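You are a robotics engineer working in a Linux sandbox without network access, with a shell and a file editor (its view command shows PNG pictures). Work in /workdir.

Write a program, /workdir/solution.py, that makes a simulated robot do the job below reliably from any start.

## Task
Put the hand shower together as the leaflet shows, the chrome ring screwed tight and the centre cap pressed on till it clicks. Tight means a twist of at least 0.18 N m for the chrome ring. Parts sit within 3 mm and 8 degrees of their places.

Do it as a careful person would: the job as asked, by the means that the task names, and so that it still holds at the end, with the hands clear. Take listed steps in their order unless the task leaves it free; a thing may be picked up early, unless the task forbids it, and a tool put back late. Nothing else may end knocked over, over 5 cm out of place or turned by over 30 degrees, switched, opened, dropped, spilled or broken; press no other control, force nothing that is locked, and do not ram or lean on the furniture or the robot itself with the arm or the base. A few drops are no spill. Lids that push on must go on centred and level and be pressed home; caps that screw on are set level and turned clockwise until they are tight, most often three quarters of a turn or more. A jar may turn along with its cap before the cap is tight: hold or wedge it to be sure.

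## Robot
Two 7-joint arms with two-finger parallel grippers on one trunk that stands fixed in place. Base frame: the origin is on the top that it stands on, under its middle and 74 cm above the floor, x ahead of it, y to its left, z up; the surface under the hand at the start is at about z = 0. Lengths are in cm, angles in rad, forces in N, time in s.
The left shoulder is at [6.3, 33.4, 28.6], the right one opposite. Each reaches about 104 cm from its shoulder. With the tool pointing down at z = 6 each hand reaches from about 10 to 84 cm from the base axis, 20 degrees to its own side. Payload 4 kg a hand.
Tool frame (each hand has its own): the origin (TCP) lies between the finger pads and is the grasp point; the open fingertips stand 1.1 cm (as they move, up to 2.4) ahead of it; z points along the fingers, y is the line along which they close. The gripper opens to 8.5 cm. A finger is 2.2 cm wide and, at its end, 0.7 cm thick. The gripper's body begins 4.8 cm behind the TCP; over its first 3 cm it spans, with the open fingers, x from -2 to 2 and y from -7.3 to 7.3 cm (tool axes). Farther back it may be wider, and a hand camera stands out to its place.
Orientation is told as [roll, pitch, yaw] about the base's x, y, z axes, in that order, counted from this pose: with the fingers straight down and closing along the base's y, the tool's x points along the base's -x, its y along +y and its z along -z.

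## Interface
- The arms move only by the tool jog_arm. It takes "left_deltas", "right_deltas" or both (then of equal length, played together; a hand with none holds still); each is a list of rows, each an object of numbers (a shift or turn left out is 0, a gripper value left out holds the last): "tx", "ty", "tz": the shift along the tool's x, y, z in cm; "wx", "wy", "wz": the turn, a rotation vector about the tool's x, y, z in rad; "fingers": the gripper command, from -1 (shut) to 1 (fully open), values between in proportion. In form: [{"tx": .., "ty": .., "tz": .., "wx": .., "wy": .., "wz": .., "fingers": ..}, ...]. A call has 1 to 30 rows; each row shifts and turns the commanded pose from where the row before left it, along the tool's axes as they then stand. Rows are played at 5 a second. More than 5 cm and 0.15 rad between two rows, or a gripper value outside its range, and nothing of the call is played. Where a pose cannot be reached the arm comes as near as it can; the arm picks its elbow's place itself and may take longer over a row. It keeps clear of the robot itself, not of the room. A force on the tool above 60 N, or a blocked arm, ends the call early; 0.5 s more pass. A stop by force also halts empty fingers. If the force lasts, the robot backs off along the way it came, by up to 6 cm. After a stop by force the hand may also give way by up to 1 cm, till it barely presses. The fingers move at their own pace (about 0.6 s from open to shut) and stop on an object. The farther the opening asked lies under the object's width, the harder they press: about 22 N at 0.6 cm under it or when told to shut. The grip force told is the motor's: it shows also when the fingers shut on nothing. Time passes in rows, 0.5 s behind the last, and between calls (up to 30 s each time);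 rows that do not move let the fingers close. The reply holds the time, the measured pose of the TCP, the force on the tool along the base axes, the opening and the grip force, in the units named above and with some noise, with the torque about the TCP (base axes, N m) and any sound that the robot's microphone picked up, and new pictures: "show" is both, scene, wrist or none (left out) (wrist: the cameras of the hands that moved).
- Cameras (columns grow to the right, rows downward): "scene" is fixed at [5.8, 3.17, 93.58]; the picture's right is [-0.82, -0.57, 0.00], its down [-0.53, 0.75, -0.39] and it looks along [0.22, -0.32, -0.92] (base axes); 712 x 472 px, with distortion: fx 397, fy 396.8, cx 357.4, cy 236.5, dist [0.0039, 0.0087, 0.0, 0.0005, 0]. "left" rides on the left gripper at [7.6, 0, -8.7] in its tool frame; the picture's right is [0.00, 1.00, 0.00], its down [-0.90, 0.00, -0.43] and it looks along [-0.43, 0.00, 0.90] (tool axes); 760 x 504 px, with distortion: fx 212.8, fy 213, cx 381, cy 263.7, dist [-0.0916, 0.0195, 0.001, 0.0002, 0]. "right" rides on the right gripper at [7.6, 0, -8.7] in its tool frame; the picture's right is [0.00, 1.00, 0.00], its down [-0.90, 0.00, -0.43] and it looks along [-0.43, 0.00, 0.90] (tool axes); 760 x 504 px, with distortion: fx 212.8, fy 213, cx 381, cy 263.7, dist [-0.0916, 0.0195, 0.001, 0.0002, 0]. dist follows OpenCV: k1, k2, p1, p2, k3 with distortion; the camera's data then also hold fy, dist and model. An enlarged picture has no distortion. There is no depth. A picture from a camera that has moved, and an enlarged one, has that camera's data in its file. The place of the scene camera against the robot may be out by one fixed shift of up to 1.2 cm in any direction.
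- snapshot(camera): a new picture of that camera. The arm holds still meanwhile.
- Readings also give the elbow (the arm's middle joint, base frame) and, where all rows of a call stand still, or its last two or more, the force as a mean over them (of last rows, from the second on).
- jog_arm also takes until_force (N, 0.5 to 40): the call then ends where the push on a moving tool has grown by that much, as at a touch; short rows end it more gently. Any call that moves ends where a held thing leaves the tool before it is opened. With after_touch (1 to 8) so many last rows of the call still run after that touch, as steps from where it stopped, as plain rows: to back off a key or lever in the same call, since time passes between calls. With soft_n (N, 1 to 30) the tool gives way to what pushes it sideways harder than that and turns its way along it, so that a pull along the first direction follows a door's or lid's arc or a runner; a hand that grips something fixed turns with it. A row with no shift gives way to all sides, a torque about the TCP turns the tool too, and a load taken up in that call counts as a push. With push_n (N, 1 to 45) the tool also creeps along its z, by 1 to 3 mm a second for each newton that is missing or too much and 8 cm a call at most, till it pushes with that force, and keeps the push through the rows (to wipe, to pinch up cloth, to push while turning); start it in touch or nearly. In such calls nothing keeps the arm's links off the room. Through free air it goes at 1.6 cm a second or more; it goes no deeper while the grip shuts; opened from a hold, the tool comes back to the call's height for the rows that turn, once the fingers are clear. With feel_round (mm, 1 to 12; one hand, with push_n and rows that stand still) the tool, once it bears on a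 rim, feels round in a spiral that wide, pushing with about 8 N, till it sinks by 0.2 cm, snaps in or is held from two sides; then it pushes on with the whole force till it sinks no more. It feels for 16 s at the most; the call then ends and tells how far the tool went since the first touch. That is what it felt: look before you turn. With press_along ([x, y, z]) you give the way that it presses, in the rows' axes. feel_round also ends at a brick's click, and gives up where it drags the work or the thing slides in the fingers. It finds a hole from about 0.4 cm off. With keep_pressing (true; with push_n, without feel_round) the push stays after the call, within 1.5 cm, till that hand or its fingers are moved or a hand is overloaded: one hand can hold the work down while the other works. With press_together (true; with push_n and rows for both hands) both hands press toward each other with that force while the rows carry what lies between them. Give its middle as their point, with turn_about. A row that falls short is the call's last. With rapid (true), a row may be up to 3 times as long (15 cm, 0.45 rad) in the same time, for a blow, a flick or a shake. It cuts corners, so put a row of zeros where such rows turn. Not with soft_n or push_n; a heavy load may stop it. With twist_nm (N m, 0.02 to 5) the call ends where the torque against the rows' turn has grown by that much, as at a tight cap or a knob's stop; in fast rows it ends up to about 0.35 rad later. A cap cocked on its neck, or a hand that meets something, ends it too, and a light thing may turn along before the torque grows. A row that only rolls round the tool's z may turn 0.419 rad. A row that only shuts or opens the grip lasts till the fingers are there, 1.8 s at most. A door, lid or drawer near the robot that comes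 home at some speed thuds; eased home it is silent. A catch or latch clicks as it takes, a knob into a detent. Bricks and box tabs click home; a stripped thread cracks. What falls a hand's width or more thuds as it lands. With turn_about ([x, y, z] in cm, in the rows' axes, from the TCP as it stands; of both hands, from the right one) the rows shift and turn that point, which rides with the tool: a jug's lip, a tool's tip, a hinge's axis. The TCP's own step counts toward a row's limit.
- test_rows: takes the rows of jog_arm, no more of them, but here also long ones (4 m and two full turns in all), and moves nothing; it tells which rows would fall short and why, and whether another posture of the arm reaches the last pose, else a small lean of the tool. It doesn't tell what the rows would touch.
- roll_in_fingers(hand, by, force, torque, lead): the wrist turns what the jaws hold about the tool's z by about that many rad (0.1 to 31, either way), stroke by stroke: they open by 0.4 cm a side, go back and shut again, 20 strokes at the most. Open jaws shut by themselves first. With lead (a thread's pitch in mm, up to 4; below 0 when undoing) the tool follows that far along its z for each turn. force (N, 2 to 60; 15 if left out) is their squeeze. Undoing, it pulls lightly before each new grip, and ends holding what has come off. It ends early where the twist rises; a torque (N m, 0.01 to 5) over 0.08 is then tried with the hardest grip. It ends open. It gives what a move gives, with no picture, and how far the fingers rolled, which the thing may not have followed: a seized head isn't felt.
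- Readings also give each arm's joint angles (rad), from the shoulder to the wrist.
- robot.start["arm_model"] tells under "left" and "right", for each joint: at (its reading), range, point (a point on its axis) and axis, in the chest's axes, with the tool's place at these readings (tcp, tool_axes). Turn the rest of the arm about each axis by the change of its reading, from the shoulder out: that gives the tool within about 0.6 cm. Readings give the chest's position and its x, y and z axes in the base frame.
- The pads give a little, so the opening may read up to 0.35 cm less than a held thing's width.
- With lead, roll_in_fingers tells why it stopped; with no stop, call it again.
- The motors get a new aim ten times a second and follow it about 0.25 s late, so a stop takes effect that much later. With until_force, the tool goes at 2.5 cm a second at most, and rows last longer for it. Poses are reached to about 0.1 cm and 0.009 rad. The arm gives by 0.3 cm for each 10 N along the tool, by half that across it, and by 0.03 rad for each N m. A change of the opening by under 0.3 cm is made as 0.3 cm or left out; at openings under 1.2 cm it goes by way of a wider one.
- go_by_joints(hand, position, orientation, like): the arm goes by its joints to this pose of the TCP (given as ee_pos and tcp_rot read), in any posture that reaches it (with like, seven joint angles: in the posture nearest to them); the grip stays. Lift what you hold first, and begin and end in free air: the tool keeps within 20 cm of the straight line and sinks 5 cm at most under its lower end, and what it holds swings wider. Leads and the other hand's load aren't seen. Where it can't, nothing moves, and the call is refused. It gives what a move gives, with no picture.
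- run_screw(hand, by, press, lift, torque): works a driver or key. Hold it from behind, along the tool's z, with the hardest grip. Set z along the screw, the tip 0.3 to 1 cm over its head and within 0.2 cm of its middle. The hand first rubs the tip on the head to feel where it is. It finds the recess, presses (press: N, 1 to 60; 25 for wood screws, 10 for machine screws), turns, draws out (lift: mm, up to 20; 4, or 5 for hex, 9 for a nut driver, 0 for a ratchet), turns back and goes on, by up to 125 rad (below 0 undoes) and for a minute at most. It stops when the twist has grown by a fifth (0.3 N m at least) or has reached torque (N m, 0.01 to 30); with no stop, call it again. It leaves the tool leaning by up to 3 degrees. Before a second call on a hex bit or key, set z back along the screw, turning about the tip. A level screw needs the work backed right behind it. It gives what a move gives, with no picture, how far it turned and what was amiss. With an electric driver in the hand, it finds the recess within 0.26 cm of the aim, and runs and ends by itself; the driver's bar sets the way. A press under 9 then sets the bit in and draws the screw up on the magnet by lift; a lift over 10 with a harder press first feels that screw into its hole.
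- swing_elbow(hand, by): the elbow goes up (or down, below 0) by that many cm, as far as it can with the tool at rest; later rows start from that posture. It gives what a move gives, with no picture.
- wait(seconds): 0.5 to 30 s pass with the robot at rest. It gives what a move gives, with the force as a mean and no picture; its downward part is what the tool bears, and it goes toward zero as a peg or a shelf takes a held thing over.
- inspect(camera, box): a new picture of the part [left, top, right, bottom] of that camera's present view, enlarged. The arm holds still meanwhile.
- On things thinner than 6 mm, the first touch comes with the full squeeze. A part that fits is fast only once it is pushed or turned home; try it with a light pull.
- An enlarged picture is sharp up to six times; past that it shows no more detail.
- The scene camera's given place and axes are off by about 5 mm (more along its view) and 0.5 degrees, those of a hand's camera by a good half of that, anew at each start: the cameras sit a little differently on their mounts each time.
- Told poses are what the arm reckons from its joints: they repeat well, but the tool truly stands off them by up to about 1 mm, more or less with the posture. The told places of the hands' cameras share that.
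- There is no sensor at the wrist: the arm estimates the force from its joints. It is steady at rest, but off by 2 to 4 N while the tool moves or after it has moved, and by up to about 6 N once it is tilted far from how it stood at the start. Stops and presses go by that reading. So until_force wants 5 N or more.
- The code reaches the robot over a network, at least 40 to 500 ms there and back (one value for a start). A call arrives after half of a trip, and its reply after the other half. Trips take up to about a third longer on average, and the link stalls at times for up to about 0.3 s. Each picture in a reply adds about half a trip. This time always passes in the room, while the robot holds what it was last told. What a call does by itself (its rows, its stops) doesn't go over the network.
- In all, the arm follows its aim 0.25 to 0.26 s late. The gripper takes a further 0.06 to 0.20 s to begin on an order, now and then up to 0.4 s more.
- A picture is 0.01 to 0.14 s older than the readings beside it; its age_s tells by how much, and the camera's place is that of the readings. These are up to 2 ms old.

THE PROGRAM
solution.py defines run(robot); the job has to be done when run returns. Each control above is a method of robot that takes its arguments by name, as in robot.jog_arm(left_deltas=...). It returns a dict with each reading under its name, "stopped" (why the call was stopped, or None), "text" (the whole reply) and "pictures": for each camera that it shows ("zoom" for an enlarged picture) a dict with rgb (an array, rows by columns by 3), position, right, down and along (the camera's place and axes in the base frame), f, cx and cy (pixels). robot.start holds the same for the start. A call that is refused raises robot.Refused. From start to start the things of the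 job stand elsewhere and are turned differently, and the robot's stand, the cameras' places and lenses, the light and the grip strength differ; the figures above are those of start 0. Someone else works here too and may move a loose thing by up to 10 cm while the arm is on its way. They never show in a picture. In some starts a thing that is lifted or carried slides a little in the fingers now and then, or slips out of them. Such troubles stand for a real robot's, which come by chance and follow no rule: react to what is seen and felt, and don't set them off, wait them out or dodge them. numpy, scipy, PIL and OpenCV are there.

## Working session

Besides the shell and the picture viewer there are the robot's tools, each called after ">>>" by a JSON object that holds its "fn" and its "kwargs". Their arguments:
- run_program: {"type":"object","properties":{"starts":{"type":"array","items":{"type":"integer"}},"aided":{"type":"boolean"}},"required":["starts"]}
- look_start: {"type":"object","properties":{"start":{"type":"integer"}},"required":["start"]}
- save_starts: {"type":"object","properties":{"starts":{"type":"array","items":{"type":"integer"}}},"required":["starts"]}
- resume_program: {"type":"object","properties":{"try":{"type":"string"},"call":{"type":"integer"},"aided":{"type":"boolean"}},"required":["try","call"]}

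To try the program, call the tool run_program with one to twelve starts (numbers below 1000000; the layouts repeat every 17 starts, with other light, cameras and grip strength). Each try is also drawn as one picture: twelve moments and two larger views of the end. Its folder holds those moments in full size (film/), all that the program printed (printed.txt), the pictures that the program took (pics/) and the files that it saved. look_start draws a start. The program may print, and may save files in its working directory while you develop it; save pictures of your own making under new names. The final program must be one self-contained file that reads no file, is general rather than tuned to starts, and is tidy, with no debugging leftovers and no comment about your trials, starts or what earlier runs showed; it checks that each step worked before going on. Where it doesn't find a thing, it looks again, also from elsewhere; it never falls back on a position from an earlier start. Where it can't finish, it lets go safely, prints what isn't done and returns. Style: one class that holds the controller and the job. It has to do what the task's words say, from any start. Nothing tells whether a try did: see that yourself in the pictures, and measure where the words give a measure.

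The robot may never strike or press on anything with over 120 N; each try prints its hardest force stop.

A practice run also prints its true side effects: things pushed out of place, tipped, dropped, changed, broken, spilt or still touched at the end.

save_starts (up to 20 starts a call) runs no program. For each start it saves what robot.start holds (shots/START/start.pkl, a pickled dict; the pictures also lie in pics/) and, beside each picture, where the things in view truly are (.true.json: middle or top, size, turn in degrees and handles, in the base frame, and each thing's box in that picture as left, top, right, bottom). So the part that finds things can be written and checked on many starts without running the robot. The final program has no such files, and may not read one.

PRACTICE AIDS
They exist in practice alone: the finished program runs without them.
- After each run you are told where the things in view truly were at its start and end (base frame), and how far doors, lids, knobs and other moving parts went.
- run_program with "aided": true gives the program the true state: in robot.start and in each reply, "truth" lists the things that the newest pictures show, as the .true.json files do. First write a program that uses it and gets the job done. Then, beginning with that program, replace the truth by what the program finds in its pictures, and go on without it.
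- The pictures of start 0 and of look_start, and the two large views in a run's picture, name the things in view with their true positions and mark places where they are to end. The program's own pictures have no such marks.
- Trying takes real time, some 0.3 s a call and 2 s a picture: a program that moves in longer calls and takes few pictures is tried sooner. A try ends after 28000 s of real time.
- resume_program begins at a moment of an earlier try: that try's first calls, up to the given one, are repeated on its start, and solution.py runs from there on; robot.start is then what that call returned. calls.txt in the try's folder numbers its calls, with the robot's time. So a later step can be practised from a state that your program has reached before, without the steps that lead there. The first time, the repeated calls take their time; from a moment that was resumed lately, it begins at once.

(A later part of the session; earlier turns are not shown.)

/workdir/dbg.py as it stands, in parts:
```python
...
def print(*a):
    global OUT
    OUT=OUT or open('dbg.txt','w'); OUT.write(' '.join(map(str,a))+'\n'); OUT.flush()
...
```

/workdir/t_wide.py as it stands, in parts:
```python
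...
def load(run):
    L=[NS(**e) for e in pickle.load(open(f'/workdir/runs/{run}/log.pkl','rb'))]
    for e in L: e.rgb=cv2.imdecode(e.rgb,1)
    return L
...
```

View /workdir/runs/032_start3/film.png

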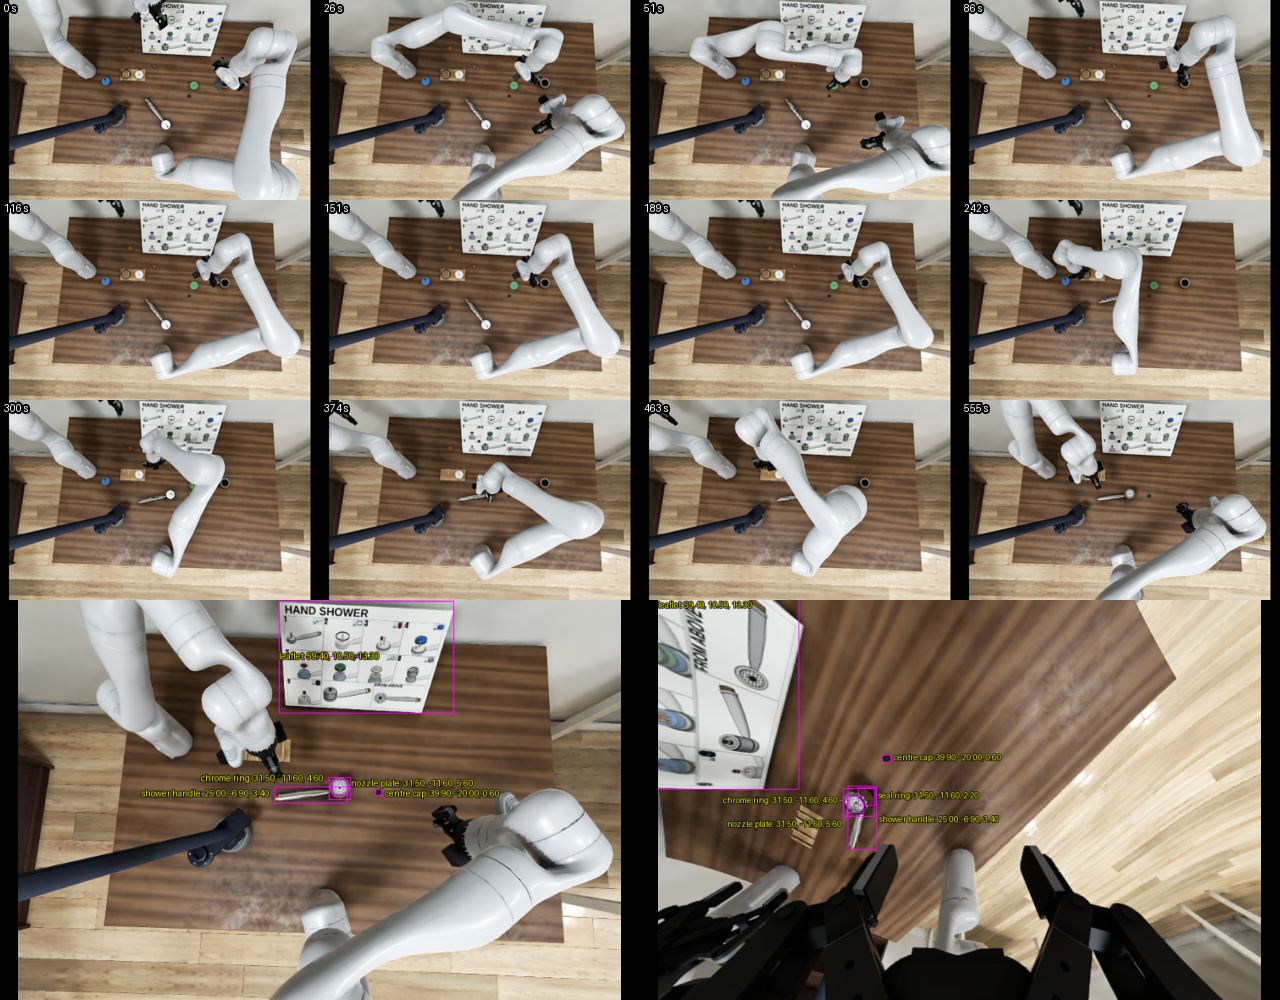

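```bash
cd /workdir && ls runs/032_start3 runs/032_start3/pics | head -150 | tr '\n' ' '; tail -30 runs/032_start3/calls.txt | cut -c1-250; grep -v 'press\|lower' runs/030_start3/dbg.txt | cut -c1-200 | head -60
```

```text
runs/032_start3: calls.txt film film.png pics printed.txt solution.py  runs/032_start3/pics: 000_left.json 000_left.png 000_right.json 000_right.png 000_scene.json 000_scene.png 002_left.json 002_left.png 004_right.json 004_right.png 007_zoom.json 007_zoom.png 008_zoom.json 008_zoom.png 009_zoom.json 009_zoom.png 010_zoom.json 010_zoom.png 011_zoom.json 011_zoom.png 012_zoom.json 012_zoom.png 013_zoom.json 013_zoom.png 014_zoom.json 014_zoom.png 015_zoom.json 015_zoom.png 016_zoom.json 016_zoom.png 017_zoom.json 017_zoom.png 018_zoom.json 018_zoom.png 019_zoom.json 019_zoom.png 022_zoom.json 022_zoom.png 023_zoom.json 023_zoom.png 024_zoom.json 024_zoom.png 025_zoom.json 025_zoom.png 029_zoom.json 029_zoom.png 032_zoom.json 032_zoom.png 034_zoom.json 034_zoom.png 036_zoom.json 036_zoom.png 040_zoom.json 040_zoom.png 042_zoom.json 042_zoom.png 045_zoom.json 045_zoom.png 047_zoom.json 047_zoom.png 051_zoom.json 051_zoom.png 053_zoom.json 053_zoom.png 059_zoom.json 059_zoom.png 061_zoom.json 061_zoom.png 063_zoom.json 063_zoom.png 066_zoom.json 066_zoom.png 068_zoom.json 068_zoom.png 070_zoom.json 070_zoom.png 073_zoom.json 073_zoom.png 075_zoom.json 075_zoom.png 077_zoom.json 077_zoom.png 081_zoom.json 081_zoom.png 082_zoom.json 082_zoom.png 088_zoom.json 088_zoom.png 090_zoom.json 090_zoom.png 093_zoom.json 093_zoom.png 096_zoom.json 096_zoom.png 098_zoom.json 098_zoom.png 100_zoom.json 100_zoom.png 103_zoom.json 103_zoom.png 105_zoom.json 105_zoom.png 107_zoom.json 107_zoom.png 111_zoom.json 111_zoom.png 112_zoom.json 112_zoom.png 117_zoom.json 117_zoom.png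 119_zoom.json 119_zoom.png 121_zoom.json 121_zoom.png 124_zoom.json 124_zoom.png 126_zoom.json 126_zoom.png 128_zoom.json 128_zoom.png 131_zoom.json 131_zoom.png 133_zoom.json 133_zoom.png 135_zoom.json 135_zoom.png 138_zoom.json 138_zoom.png 139_zoom.json 139_zoom.png 146_zoom.json 146_zoom.png 148_zoom.json 148_zoom.png 150_zoom.json 150_zoom.png 153_zoom.json 153_zoom.png 155_zoom.json 155_zoom.png 157_zoom.json 349 515.2 s inspect
350 517.0 s jog_arm
351 517.2 s inspect
352 518.4 s jog_arm
353 524.5 s jog_arm
354 525.8 s jog_arm
355 526.9 s jog_arm
356 528.0 s jog_arm
357 529.2 s jog_arm
358 529.4 s inspect
359 531.4 s jog_arm
360 532.7 s jog_arm
361 532.9 s inspect
362 533.2 s inspect
363 534.4 s jog_arm
364 534.5 s inspect
365 537.0 s jog_arm
366 543.8 s jog_arm
367 544.7 s jog_arm
368 545.8 s jog_arm
369 546.6 s jog_arm
370 547.6 s jog_arm
371 548.6 s jog_arm
372 549.5 s jog_arm
373 550.4 s jog_arm
374 551.2 s jog_arm
375 552.1 s jog_arm
376 553.0 s jog_arm
377 553.9 s jog_arm
378 554.8 s jog_arm
[0 t0] room 4.0072556 (array([52.9,  4.3,  0. ]), np.float64(0.7800000000000025)) [63.5   0.79]
[4 t3] room 6.6535425 (array([52.6,  4.3,  0. ]), np.float64(0.7600000000000025)) [63.    0.79]
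[4 t3] find ['diverter disc', 'spray chamber', 'nozzle plate', 'handle', 'chrome ring', 'seal ring', 'pulse wheel', 'inlet strainer', 'centre cap']
[5 t6]  overlook (46, 0) left [50.25 -0.07 29.33 -3.14  0.  ]
[7 t6]    scan diverter disc [0.99, 0.32] None [ 46.46 -17.2    1.     0.  ] 
[8 t6]    scan diverter disc [0.96, 0.38] [26.64 10.32  1.    1.71] moved 0.05 err [ 17.14 -10.38   0.    34.  ] tilt 0
[9 t6]    scan spray chamber [0.99] [ 46.36 -17.03   1.3   -0.58] moved 0.04 err [-0.04  0.27 -0.    0.  ] tilt 0
[10 t6]    scan nozzle plate [0.98, 0.86, 0.98] [26.86 10.16  1.55 -0.75] moved 0.10 err [-0.04  0.26 -0.05  2.  ] tilt 0
[11 t6]    scan handle [0.63] None [ 60.41 -29.53   3.     0.  ] 
[13 t6]    scan chrome ring [0.97] [ 59.92 -28.32   3.7    0.  ] moved 0.10 err [-0.08  0.28  0.    0.  ] tilt 0
[14 t6]    scan seal ring [0.52, 0.52, 0.52] None [21.37 15.56  1.3   0.  ] 
[16 t6]    scan pulse wheel [0.77] [34.16 26.66  0.9  -0.3 ] moved 0.13 err [-0.04  0.26 -0.    0.  ] tilt 0
[17 t6]    scan inlet strainer [0.98] [36.98  7.59  1.65  0.  ] moved 0.17 err [-0.02  0.29 -0.05  0.  ] tilt 0
[18 t6]    scan centre cap [0.94] [ 39.9  -19.67   1.2    0.  ] moved 0.16 err [0.   0.33 0.   0.  ] tilt 0
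[19 t13]  overlook (20, 0) left [22.19  3.65 29.33 -2.09  0.  ]
[21 t13]    scan diverter disc [0.99, 0.99] [ 9.22 20.97  1.    1.12] moved 0.08 err [-0.28  0.27  0.    0.05] tilt 0
[22 t13]    scan handle [0.75] [ 17.96 -22.53   3.     0.  ] moved 0.08 err [-0.27  0.3   0.   94.  ] tilt 0
[23 t13]    scan seal ring [0.97, 0.85, 0.97] [20.98 15.84  1.3   0.  ] moved 0.07 err [-0.22  0.24 -0.    0.  ] tilt 0
[24 t19]  parked right [ 35.64 -37.48  34.     1.35  -0.  ]
[25 t21]  overlook [ 17.96 -22.53   3.     0.  ] left [ 21.68 -20.47  29.33  -2.62   0.  ]
[26 t21]   found diverter disc [ 9.22 20.97  1.    1.12] err [-0.28  0.27  0.    0.05] tilt 0
[26 t21]   found spray chamber [ 46.36 -17.03   1.3   -0.58] err [-0.04  0.27 -0.    0.  ] tilt 0
[26 t21]   found nozzle plate [26.86 10.16  1.55 -0.75] err [-0.04  0.26 -0.05  2.  ] tilt 0
[26 t21]   found handle [ 17.96 -22.53   3.     4.59] err [-0.27  0.3   0.   -3.  ] tilt 0
[26 t21]   found chrome ring [ 59.92 -28.32   3.7    0.  ] err [-0.08  0.28  0.    0.  ] tilt 0
[26 t21]   found seal ring [20.98 15.84  1.3   0.  ] err [-0.22  0.24 -0.    0.  ] tilt 0
[26 t21]   found pulse wheel [34.16 26.66  0.9  -0.3 ] err [-0.04  0.26 -0.    0.  ] tilt 0
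[26 t21]   found inlet strainer [36.98  7.59  1.65  0.  ] err [-0.02  0.29 -0.05  0.  ] tilt 0
[26 t21]   found centre cap [ 39.9  -19.67   1.2    0.  ] err [0.   0.33 0.   0.  ] tilt 0
[42 t46]  parked right [ 33.61 -44.68  34.     1.1   -0.  ]
[47 t51] calibrated left [-0.2   0.04 -0.04] [ 2.58 -1.15  0.65] n 9 max res 0.018
[48 t54]  parked left [35.83 30.   34.   -0.1  -0.  ]
[54 t64]    calibrate spray chamber [0.45] None [ 46.32 -17.27   1.3   -0.58] 
[66 t82]    calibrate spray chamber [0.43] None [ 46.32 -17.27   1.3   -0.58] 
[67 t84] find ['spray chamber']
[68 t86]  overlook [ 46.32 -17.27   1.3   -0.58] right [ 50.   -19.42  29.49   2.62   0.  ]
[70 t86]    scan spray chamber [0.98] [ 46.5  -17.39   1.3   -0.58] moved 0.10 err [ 0.1  -0.09 -0.    0.  ] tilt 0
[70 t86]   found spray chamber [ 46.5  -17.39   1.3   -0.58] err [ 0.1  -0.09 -0.    0.  ] tilt 0
PRINT Mishap: the spray chamber left the view of the right camera. calibrate:710 < insist:1071
[70 t86] free_hands {}
[72 t88] find []
[79 t101]    calibrate spray chamber [0.45] None [ 46.5  -17.39   1.3   -0.58] 
[92 t120] calibrated right [ 0.16 -0.29  0.6 ] [  2.29  -3.02 -13.12] n 8 max res 0.086
[92 t120] find ['handle']
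[93 t123]  overlook [ 17.96 -22.53   3.     4.59] right [ 21.64 -24.68  29.49   2.62   0.  ]
[95 t123]    scan handle [0.99] [ 18.13 -22.86   3.     0.  ] moved 0.07 err [-0.1  -0.03  0.   94.  ] tilt 0
[96 t126]  overlook [ 18.13 -22.86   3.     0.  ] right [ 20.25 -26.56  29.49   2.09   0.  ]
[97 t126]   found handle [ 18.13 -22.86   3.     4.63] err [-0.1  -0.03  0.   -1.  ] tilt 0
[97 t126] take left handle [ 7.5   0.   -0.16  0.    0.  ]
[98 t133]  parked right [ 35.64 -37.48  34.     1.35  -0.  ]
[105 t146]  took [ 7.53  0.   -0.1   0.    0.  ] 2.28 [ 18.79 -15.39   2.84  -1.66   0.  ] [-3.1, -1.9, 1.4]
[106 t147] set_down left [ 32.   -12.     3.     5.76]
[112 t159] === fit seal ring
[112 t159] take right seal ring [0.   2.6  2.28 1.31 0.  ]
[113 t163]  parked left [35.83 30.   34.   -0.1  -0.  ]
[116 t168]    sight seal ring [0.97, 0.81, 0.97] [21.22 15.5   1.3   0.  ] moved 0.41 err [ 0.02 -0.1   0.    0.  ] tilt 0
[118 t170]    sight seal ring [0.67, 0.55, 0.67] [21.3  15.52  1.3   0.  ] moved 0.09 err [ 0.1  -0.08  0.    0.  ] tilt 0
[122 t176]  took [0.02 2.6  2.3  1.31 0.  ] 0.56 [18.7  16.17  3.58  1.31  0.  ] [-1.2, -1.2, 0.7]
[125 t181]    locate_head handle [0.99] [ 31.98 -11.9    3.     5.76] moved 0.10 err [-0.06 -0.    0.   -1.  ] tilt 0
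[125 t181]    locate_head side hole [0.98] [ 33.11 -12.55   3.     0.  ] moved 0.05 err [-0.11  0.01  0.    0.  ] tilt 0
```

```bash
cd /workdir && cat mont.py t_wide.py | head -60; python3 - <<'E'
import cv2,numpy as np,glob
fs=['059','061','063','066','068','070','073','075','077']
ims=[cv2.resize(cv2.imread(f'runs/032_start3/pics/{f}_zoom.png'),(420,420)) for f in fs]
cv2.imwrite('v/a.png',np.vstack([np.hstack(ims[i:i+3]) for i in (0,3,6)]))
E
```

```text
import cv2,numpy as np,sys,glob,os
def mont(files,out,cols=2,w=712,gamma=1.0):
    ims=[]
    for x in files:
        im=cv2.imread(x) if isinstance(x,str) else x
        h=int(w*2/3)
        s=min(w/im.shape[1],h/im.shape[0])
        im=cv2.resize(im,None,fx=s,fy=s,interpolation=cv2.INTER_AREA if s<1 else cv2.INTER_CUBIC)
        c=np.zeros((h,w,3),np.uint8); c[:min(h,im.shape[0]),:min(w,im.shape[1])]=im[:h,:w]
        if gamma!=1: c=(255*(c/255.)**gamma).astype(np.uint8)
        if isinstance(x,str): cv2.putText(c,os.path.basename(x)[:-4],(4,16),0,0.55,(0,255,255),1)
        ims.append(c)
    while len(ims)%cols: ims.append(ims[0]*0)
    cv2.imwrite(out,np.vstack([np.hstack(ims[i:i+cols]) for i in range(0,len(ims),cols)]))
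if __name__=='__main__':
    cols=int(sys.argv[1]); w=int(sys.argv[2]); g=float(sys.argv[3])
    mont(sys.argv[4:],'/workdir/v/a.png',cols,w,g)
import pickle,sys,numpy as np,cv2
from types import SimpleNamespace as NS
from main import *
from mont import mont
def load(run):
    L=[NS(**e) for e in pickle.load(open(f'/workdir/runs/{run}/log.pkl','rb'))]
    for e in L: e.rgb=cv2.imdecode(e.rgb,1)
    return L
if __name__=='__main__':
    L=[e for e in load(sys.argv[1]) if e.by.endswith('/scan')][:int(sys.argv[2])]; ims=[]
    for e in L:
        m=ShowerAssembly.colours(cv2.GaussianBlur(e.rgb,None,.8)); im=np.zeros_like(e.rgb)
        for k,c in dict(wood=(40,70,100),white=(255,255,255),dark=(120,0,120),blue=(255,0,0),green=(0,255,0),orange=(0,160,255),red=(0,0,255)).items(): im[m[k]]=c
        ims+=[e.rgb[...,::-1],im]
    mont(ims,'v/a.png',2,900)
```

View /workdir/v/a.png

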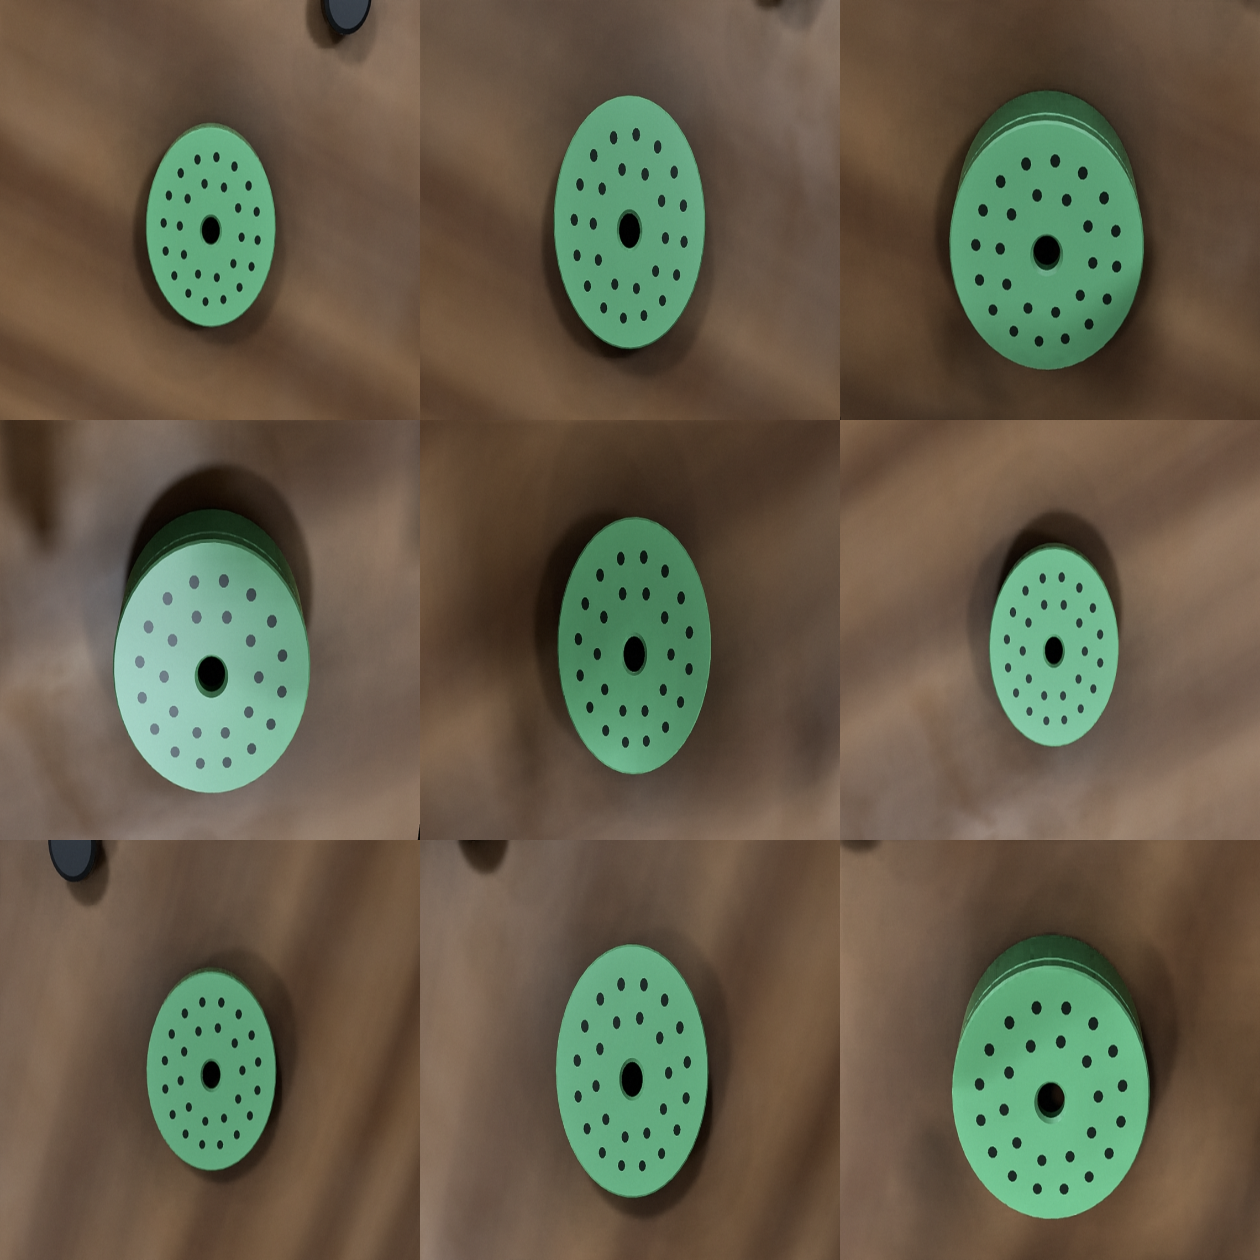

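```bash
cd /workdir && for d in runs/0{27,28,29,30}_*; do grep -H -B6 'slipped' $d/dbg.txt | grep -v 'lower to' | sed 's/  */ /g' | cut -c1-210; done | head -70; python3 - <<'E'
import pickle,numpy as np,glob
np.set_printoptions(precision=2,suppress=True,linewidth=200)
for k in range(17):
    s=pickle.load(open(f'/workdir/shots/{k}/start.pkl','rb'))
    print(k,*[f"{h} {np.round(s[h+'_ee_pos'])} {np.array(s[h+'_joint angles'])}" for h in ('left','right')])
E
```

```text
runs/030_start10/dbg.txt-[66 t65] take right seal ring [0. 2.6 2.28 1.31 0. ]
runs/030_start10/dbg.txt-[69 t71] sight seal ring [0.94, 0.78, 0.94] [17.76 18.81 1.3 0. ] moved 0.57 err [ 0.06 -0.19 0. 0. ] tilt 0
runs/030_start10/dbg.txt-[71 t73] sight seal ring [0.62, 0.51, 0.62] [17.74 18.87 1.3 0. ] moved 0.07 err [ 0.04 -0.13 0. 0. ] tilt 0
runs/030_start10/dbg.txt-[77 t79] took [-0.02 2.6 2.23 1.31 0. ] 0.57 [15.25 19.48 3.58 1.31 0. ] [2.0, 0.0, -0.3]
runs/030_start10/dbg.txt- [79] STOPPED stopped in row 7 (right hand): the held thing left the tool; the commanded pose is now the measured one
runs/030_start10/dbg.txt:PRINT Mishap: the seal ring slipped out of the fingers. check_load:859 < follow:178 < glide:185 < cross:347 < travel:338 < approach_head:905 < put_on:926 < bring:1031 < fit:1036 < insis
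--
runs/030_start10/dbg.txt-[241 t303] take left spray chamber [0. 0. 0.96 5.24 0. ]
runs/030_start10/dbg.txt-[244 t306] sight spray chamber [0.98] [31.78 -6.74 1.3 0.17] moved 0.34 err [-0.02 -0.04 -0. 0. ] tilt 0
runs/030_start10/dbg.txt-[246 t308] sight spray chamber [0.9] [31.79 -6.72 1.3 0.17] moved 0.02 err [-0.01 -0.02 -0. 0. ] tilt 0
runs/030_start10/dbg.txt-[250 t313] took [-0.02 0. 0.94 5.24 0. ] 4.64 [31.78 -6.74 2.26 -0.87 0. ] [0.8, 0.0, 1.2]
runs/030_start10/dbg.txt- [251] STOPPED stopped in row 3 (left hand): the held thing left the tool; the commanded pose is now the measured one
runs/030_start10/dbg.txt:PRINT Mishap: the spray chamber slipped out of the fingers. check_load:859 < follow:178 < glide:185 < move:195 < lift:226 < pick_up:853 < bring:1030 < fit:1036 < insist:1071
runs/030_start4/dbg.txt-[94 t115] take left seal ring [0. 2.6 2.28 5.5 0. ]
runs/030_start4/dbg.txt-[97 t119] sight seal ring [0.98, 0.8, 0.98] [35.96 6.07 1.3 0. ] moved 0.35 err [-0.04 0.07 0. 0. ] tilt 0
runs/030_start4/dbg.txt-[99 t121] sight seal ring [0.8, 0.64, 0.8] [35.97 6.08 1.3 0. ] moved 0.01 err [-0.03 0.08 0. 0. ] tilt 0
runs/030_start4/dbg.txt-[103 t126] took [-0.01 2.6 2.32 5.5 0. ] 0.52 [37.8 7.91 3.58 -0.79 0. ] [-0.4, -0.3, 1.5]
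runs/030_start4/dbg.txt- [105] STOPPED stopped in row 5 (left hand): the held thing left the tool; the commanded pose is now the measured one
runs/030_start4/dbg.txt:PRINT Mishap: the seal ring slipped out of the fingers. check_load:859 < follow:178 < glide:185 < cross:347 < travel:338 < approach_head:905 < put_on:926 < bring:1031 < fit:1036 < insist
0 left [54. -4. 35.] [ 0.62  0.82 -0.13  0.5   0.1   1.83  2.45] right [ 44. -50.  35.] [ 0.16  0.29  0.8   1.45 -0.21  1.49 -2.51]
1 left [44. 15. 34.] [-0.05  0.34 -0.72  1.44  0.22  1.45  2.48] right [ 43. -16.  28.] [-0.09  0.33 -0.69  1.61  0.22  1.27  2.5 ]
2 left [43. 17. 32.] [ 0.03  0.26 -0.5   1.54  0.13  1.37  2.6 ] right [ 44. -13.  29.] [-0.    0.39 -0.7   1.52  0.26  1.32  2.42]
3 left [44. 14. 34.] [-0.08  0.38 -0.81  1.4   0.27  1.48  2.42] right [ 48. -25.  33.] [-0.52  0.52 -1.17  1.42  0.48  1.5   2.51]
4 left [54. -2. 31.] [ 0.55  0.75 -0.2   0.75  0.14  1.65  2.45] right [ 37. -46.  33.] [-0.04  0.05  0.39  1.75 -0.02  1.35 -2.71]
5 left [44. 14. 35.] [ 0.09  0.3  -0.51  1.4   0.14  1.48  2.55] right [ 49. -24.  31.] [-0.48  0.55 -1.16  1.43  0.5   1.49  2.47]
6 left [41. 20. 32.] [-0.07  0.21 -0.52  1.62  0.11  1.33  2.67] right [ 48. -25.  30.] [-0.53  0.58 -1.22  1.49  0.55  1.45  2.44]
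7 left [40. 23. 33.] [-0.66  0.31 -1.25  1.65  0.3   1.4   2.52] right [ 44. -14.  30.] [-0.01  0.35 -0.66  1.52  0.22  1.34  2.47]
8 left [54. -4. 29.] [ 0.62  0.78 -0.1   0.75  0.07  1.62  2.46] right [ 42. -39.  30.] [ 0.9   0.41  1.51  1.74 -0.41  1.39 -2.45]
9 left [45.  9. 31.] [ 0.32  0.39 -0.35  1.38  0.13  1.39  2.47] right [ 48. -31.  34.] [-0.73  0.62 -1.42  1.39  0.61  1.63  2.53]
10 left [54.  6. 30.] [ 0.33  0.63 -0.38  1.03  0.22  1.51  2.48] right [ 42. -35.  28.] [-2.26 -0.82 -1.28  1.76 -0.78  1.65 -2.11]
11 left [45. -8. 29.] [ 0.89  0.65  0.18  0.99 -0.11  1.51  2.4 ] right [ 48. -58.  25.] [-0.22  0.49  0.5   1.44 -0.24  1.28 -2.4 ]
12 left [44. 12. 27.] [ 0.09  0.41 -0.59  1.55  0.24  1.25  2.42] right [ 40. -23.  29.] [-0.66  0.36 -1.25  1.75  0.35  1.29  2.46]
13 left [43. 16. 33.] [-0.08  0.3  -0.68  1.5   0.19  1.42  2.53] right [ 43. -16.  35.] [-0.13  0.32 -0.78  1.44  0.23  1.47  2.49]
14 left [46.  5. 25.] [ 0.38  0.49 -0.36  1.44  0.17  1.25  2.39] right [ 48. -43.  29.] [ 0.49  0.46  1.11  1.55 -0.41  1.4  -2.49]
15 left [47. 28. 35.] [-0.46  0.33 -0.83  1.43  0.24  1.48  2.78] right [ 44. -12.  33.] [ 0.05  0.38 -0.66  1.4   0.23  1.44  2.43]
16 left [ 53. -10.  26.] [ 0.75  0.88  0.07  0.65 -0.06  1.61  2.43] right [ 47. -53.  33.] [ 0.06  0.41  0.79  1.36 -0.29  1.48 -2.42]
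```

```bash
cd /workdir && python3 - <<'E'
import pickle,numpy as np,glob
np.set_printoptions(precision=2,suppress=True,linewidth=200)
s=pickle.load(open('/workdir/shots/0/start.pkl','rb'))
print(s['arm_model']['left']['range'])
for d in sorted(glob.glob('runs/030_*')):
    E=pickle.load(open(d+'/elb.pkl','rb'))
    out=[]
    for h in ('left','right'):
        e=[x for x in E if x[0]==h]
        dr=np.array([np.linalg.norm(x[3]-x[4]) for x in e]); q=np.array([x[5] for x in e])
        out.append(f'{h} drift med {np.median(dr):.1f} max {dr.max():.1f} q3 {abs(q[:,2]).max():.2f} q5 {abs(q[:,4]).max():.2f} q7 {abs(q[:,6]).max():.2f} q2min {q[:,1].min():.2f}')
    print(d[5:],*out)
E
grep -B3 -A8 'fell short' runs/030_start0/dbg.txt | sed 's/  */ /g' | cut -c1-200 | head -30
```

```text
[[-3.05433, 3.05433], [-2.19911, 2.19911], [-3.05433, 3.05433], [0.03491, 2.53073], [-3.05433, 3.05433], [-2.04204, 2.04204], [-3.05433, 3.05433]]
030_start0 left drift med 3.8 max 6.1 q3 1.14 q5 0.46 q7 2.49 q2min -0.12 right drift med 25.6 max 35.6 q3 2.31 q5 1.14 q7 2.51 q2min -0.10
030_start10 left drift med 7.1 max 15.5 q3 1.13 q5 0.82 q7 2.50 q2min -0.14 right drift med 16.6 max 28.8 q3 2.79 q5 1.02 q7 2.85 q2min -1.08
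030_start11 left drift med 13.2 max 38.3 q3 1.61 q5 1.07 q7 2.58 q2min -1.15 right drift med 15.6 max 39.2 q3 2.73 q5 1.25 q7 2.67 q2min -0.08
030_start12 left drift med 4.7 max 10.7 q3 0.98 q5 0.64 q7 2.45 q2min -0.19 right drift med 4.6 max 15.4 q3 1.01 q5 0.78 q7 2.70 q2min -0.08
030_start13 left drift med 3.4 max 15.0 q3 0.75 q5 0.78 q7 2.54 q2min -0.05 right drift med 1.4 max 9.7 q3 0.70 q5 0.88 q7 2.57 q2min -0.06
030_start15 left drift med 3.4 max 16.1 q3 0.93 q5 0.79 q7 2.88 q2min -0.06 right drift med 5.0 max 21.0 q3 1.15 q5 0.99 q7 2.45 q2min -0.02
030_start16 left drift med 2.2 max 15.9 q3 1.05 q5 0.62 q7 2.41 q2min 0.10 right drift med 4.9 max 11.1 q3 0.79 q5 0.48 q7 2.70 q2min -0.45
030_start3 left drift med 3.8 max 14.6 q3 1.61 q5 0.72 q7 2.56 q2min -0.39 right drift med 14.0 max 35.7 q3 2.40 q5 1.32 q7 2.81 q2min -0.01
030_start4 left drift med 9.6 max 47.9 q3 1.78 q5 1.04 q7 2.46 q2min -1.11 right drift med 15.3 max 44.4 q3 2.33 q5 1.20 q7 2.71 q2min -1.00
030_start6 left drift med 8.7 max 33.5 q3 1.90 q5 0.61 q7 2.69 q2min -0.53 right drift med 14.2 max 29.1 q3 2.74 q5 1.15 q7 2.93 q2min -1.29
030_start8 left drift med 2.0 max 18.2 q3 0.58 q5 0.53 q7 2.47 q2min -0.43 right drift med 9.6 max 14.0 q3 1.55 q5 0.37 q7 2.50 q2min -0.24
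030_start9 left drift med 4.9 max 10.0 q3 1.17 q5 0.60 q7 2.48 q2min -0.19 right drift med 15.3 max 27.2 q3 1.82 q5 1.18 q7 2.59 q2min 0.10
[103 t148] found handle [ 22.14 -32.83 3. 5.47] err [ 0.05 -0.04 0. -1.5 ] tilt 0
[103 t148] take left handle [ 7.5 0. -0.16 0. 0. ]
[104 t158] parked right [ 2.84 -72.88 22. -0.15 -0. ]
PRINT Mishap: the left hand did not get where it was sent (it fell short). glide:192 < cross:347 < travel:338 < take:825 < pick_up:847 < arrange_handle:1016 < insist:1071
[105 t163] free_hands {}
[109 t168] find []
[109 t168] find ['handle']
[110 t171] overlook [ 22.14 -32.83 3. 5.47] left [ 22.18 -28.66 29.34 -1.57 0. ]
[112 t171] scan handle [0.99] [ 22.15 -32.87 3. 0. ] moved 0.05 err [ 0.06 -0.08 0. 45. ] tilt 0
[113 t174] overlook [ 22.15 -32.87 3. 0. ] left [ 22.19 -28.7 29.34 -1.57 0. ]
[114 t174] found handle [ 22.15 -32.87 3. 5.51] err [ 0.06 -0.08 0. 0.5 ] tilt 0
[114 t174] take left handle [ 7.5 0. -0.16 0. 0. ]
PRINT Mishap: the left hand did not get where it was sent (it fell short). glide:192 < cross:347 < travel:338 < take:825 < pick_up:847 < arrange_handle:1016 < insist:1071
[115 t183] free_hands {}
[119 t188] find []
[119 t188] find ['handle']
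[120 t191] overlook [ 22.15 -32.87 3. 5.51] left [ 22.19 -28.7 29.34 -1.57 0. ]
[122 t191] scan handle [0.99] [ 22.12 -32.84 3. 0. ] moved 0.02 err [ 0.03 -0.05 0. 45. ] tilt 0
[123 t194] overlook [ 22.12 -32.84 3. 0. ] left [ 22.16 -28.67 29.34 -1.57 0. ]
[124 t194] found handle [ 22.12 -32.84 3. 5.51] err [ 0.03 -0.05 0. 0.5 ] tilt 0
[124 t194] take left handle [ 7.5 0. -0.16 0. 0. ]
PRINT Mishap: the left hand did not get where it was sent (it fell short). glide:192 < cross:347 < travel:338 < take:825 < pick_up:847 < arrange_handle:1016 < insist:1071
PRINT Giving up: too many mishaps in one step. Not done: seal ring, inlet strainer, diverter disc, pulse wheel, spray chamber, nozzle plate, chrome ring, centre cap. insist:1074 < run:1082
[125 t203] free_hands {}
[129 t208] end; pictures 63
```

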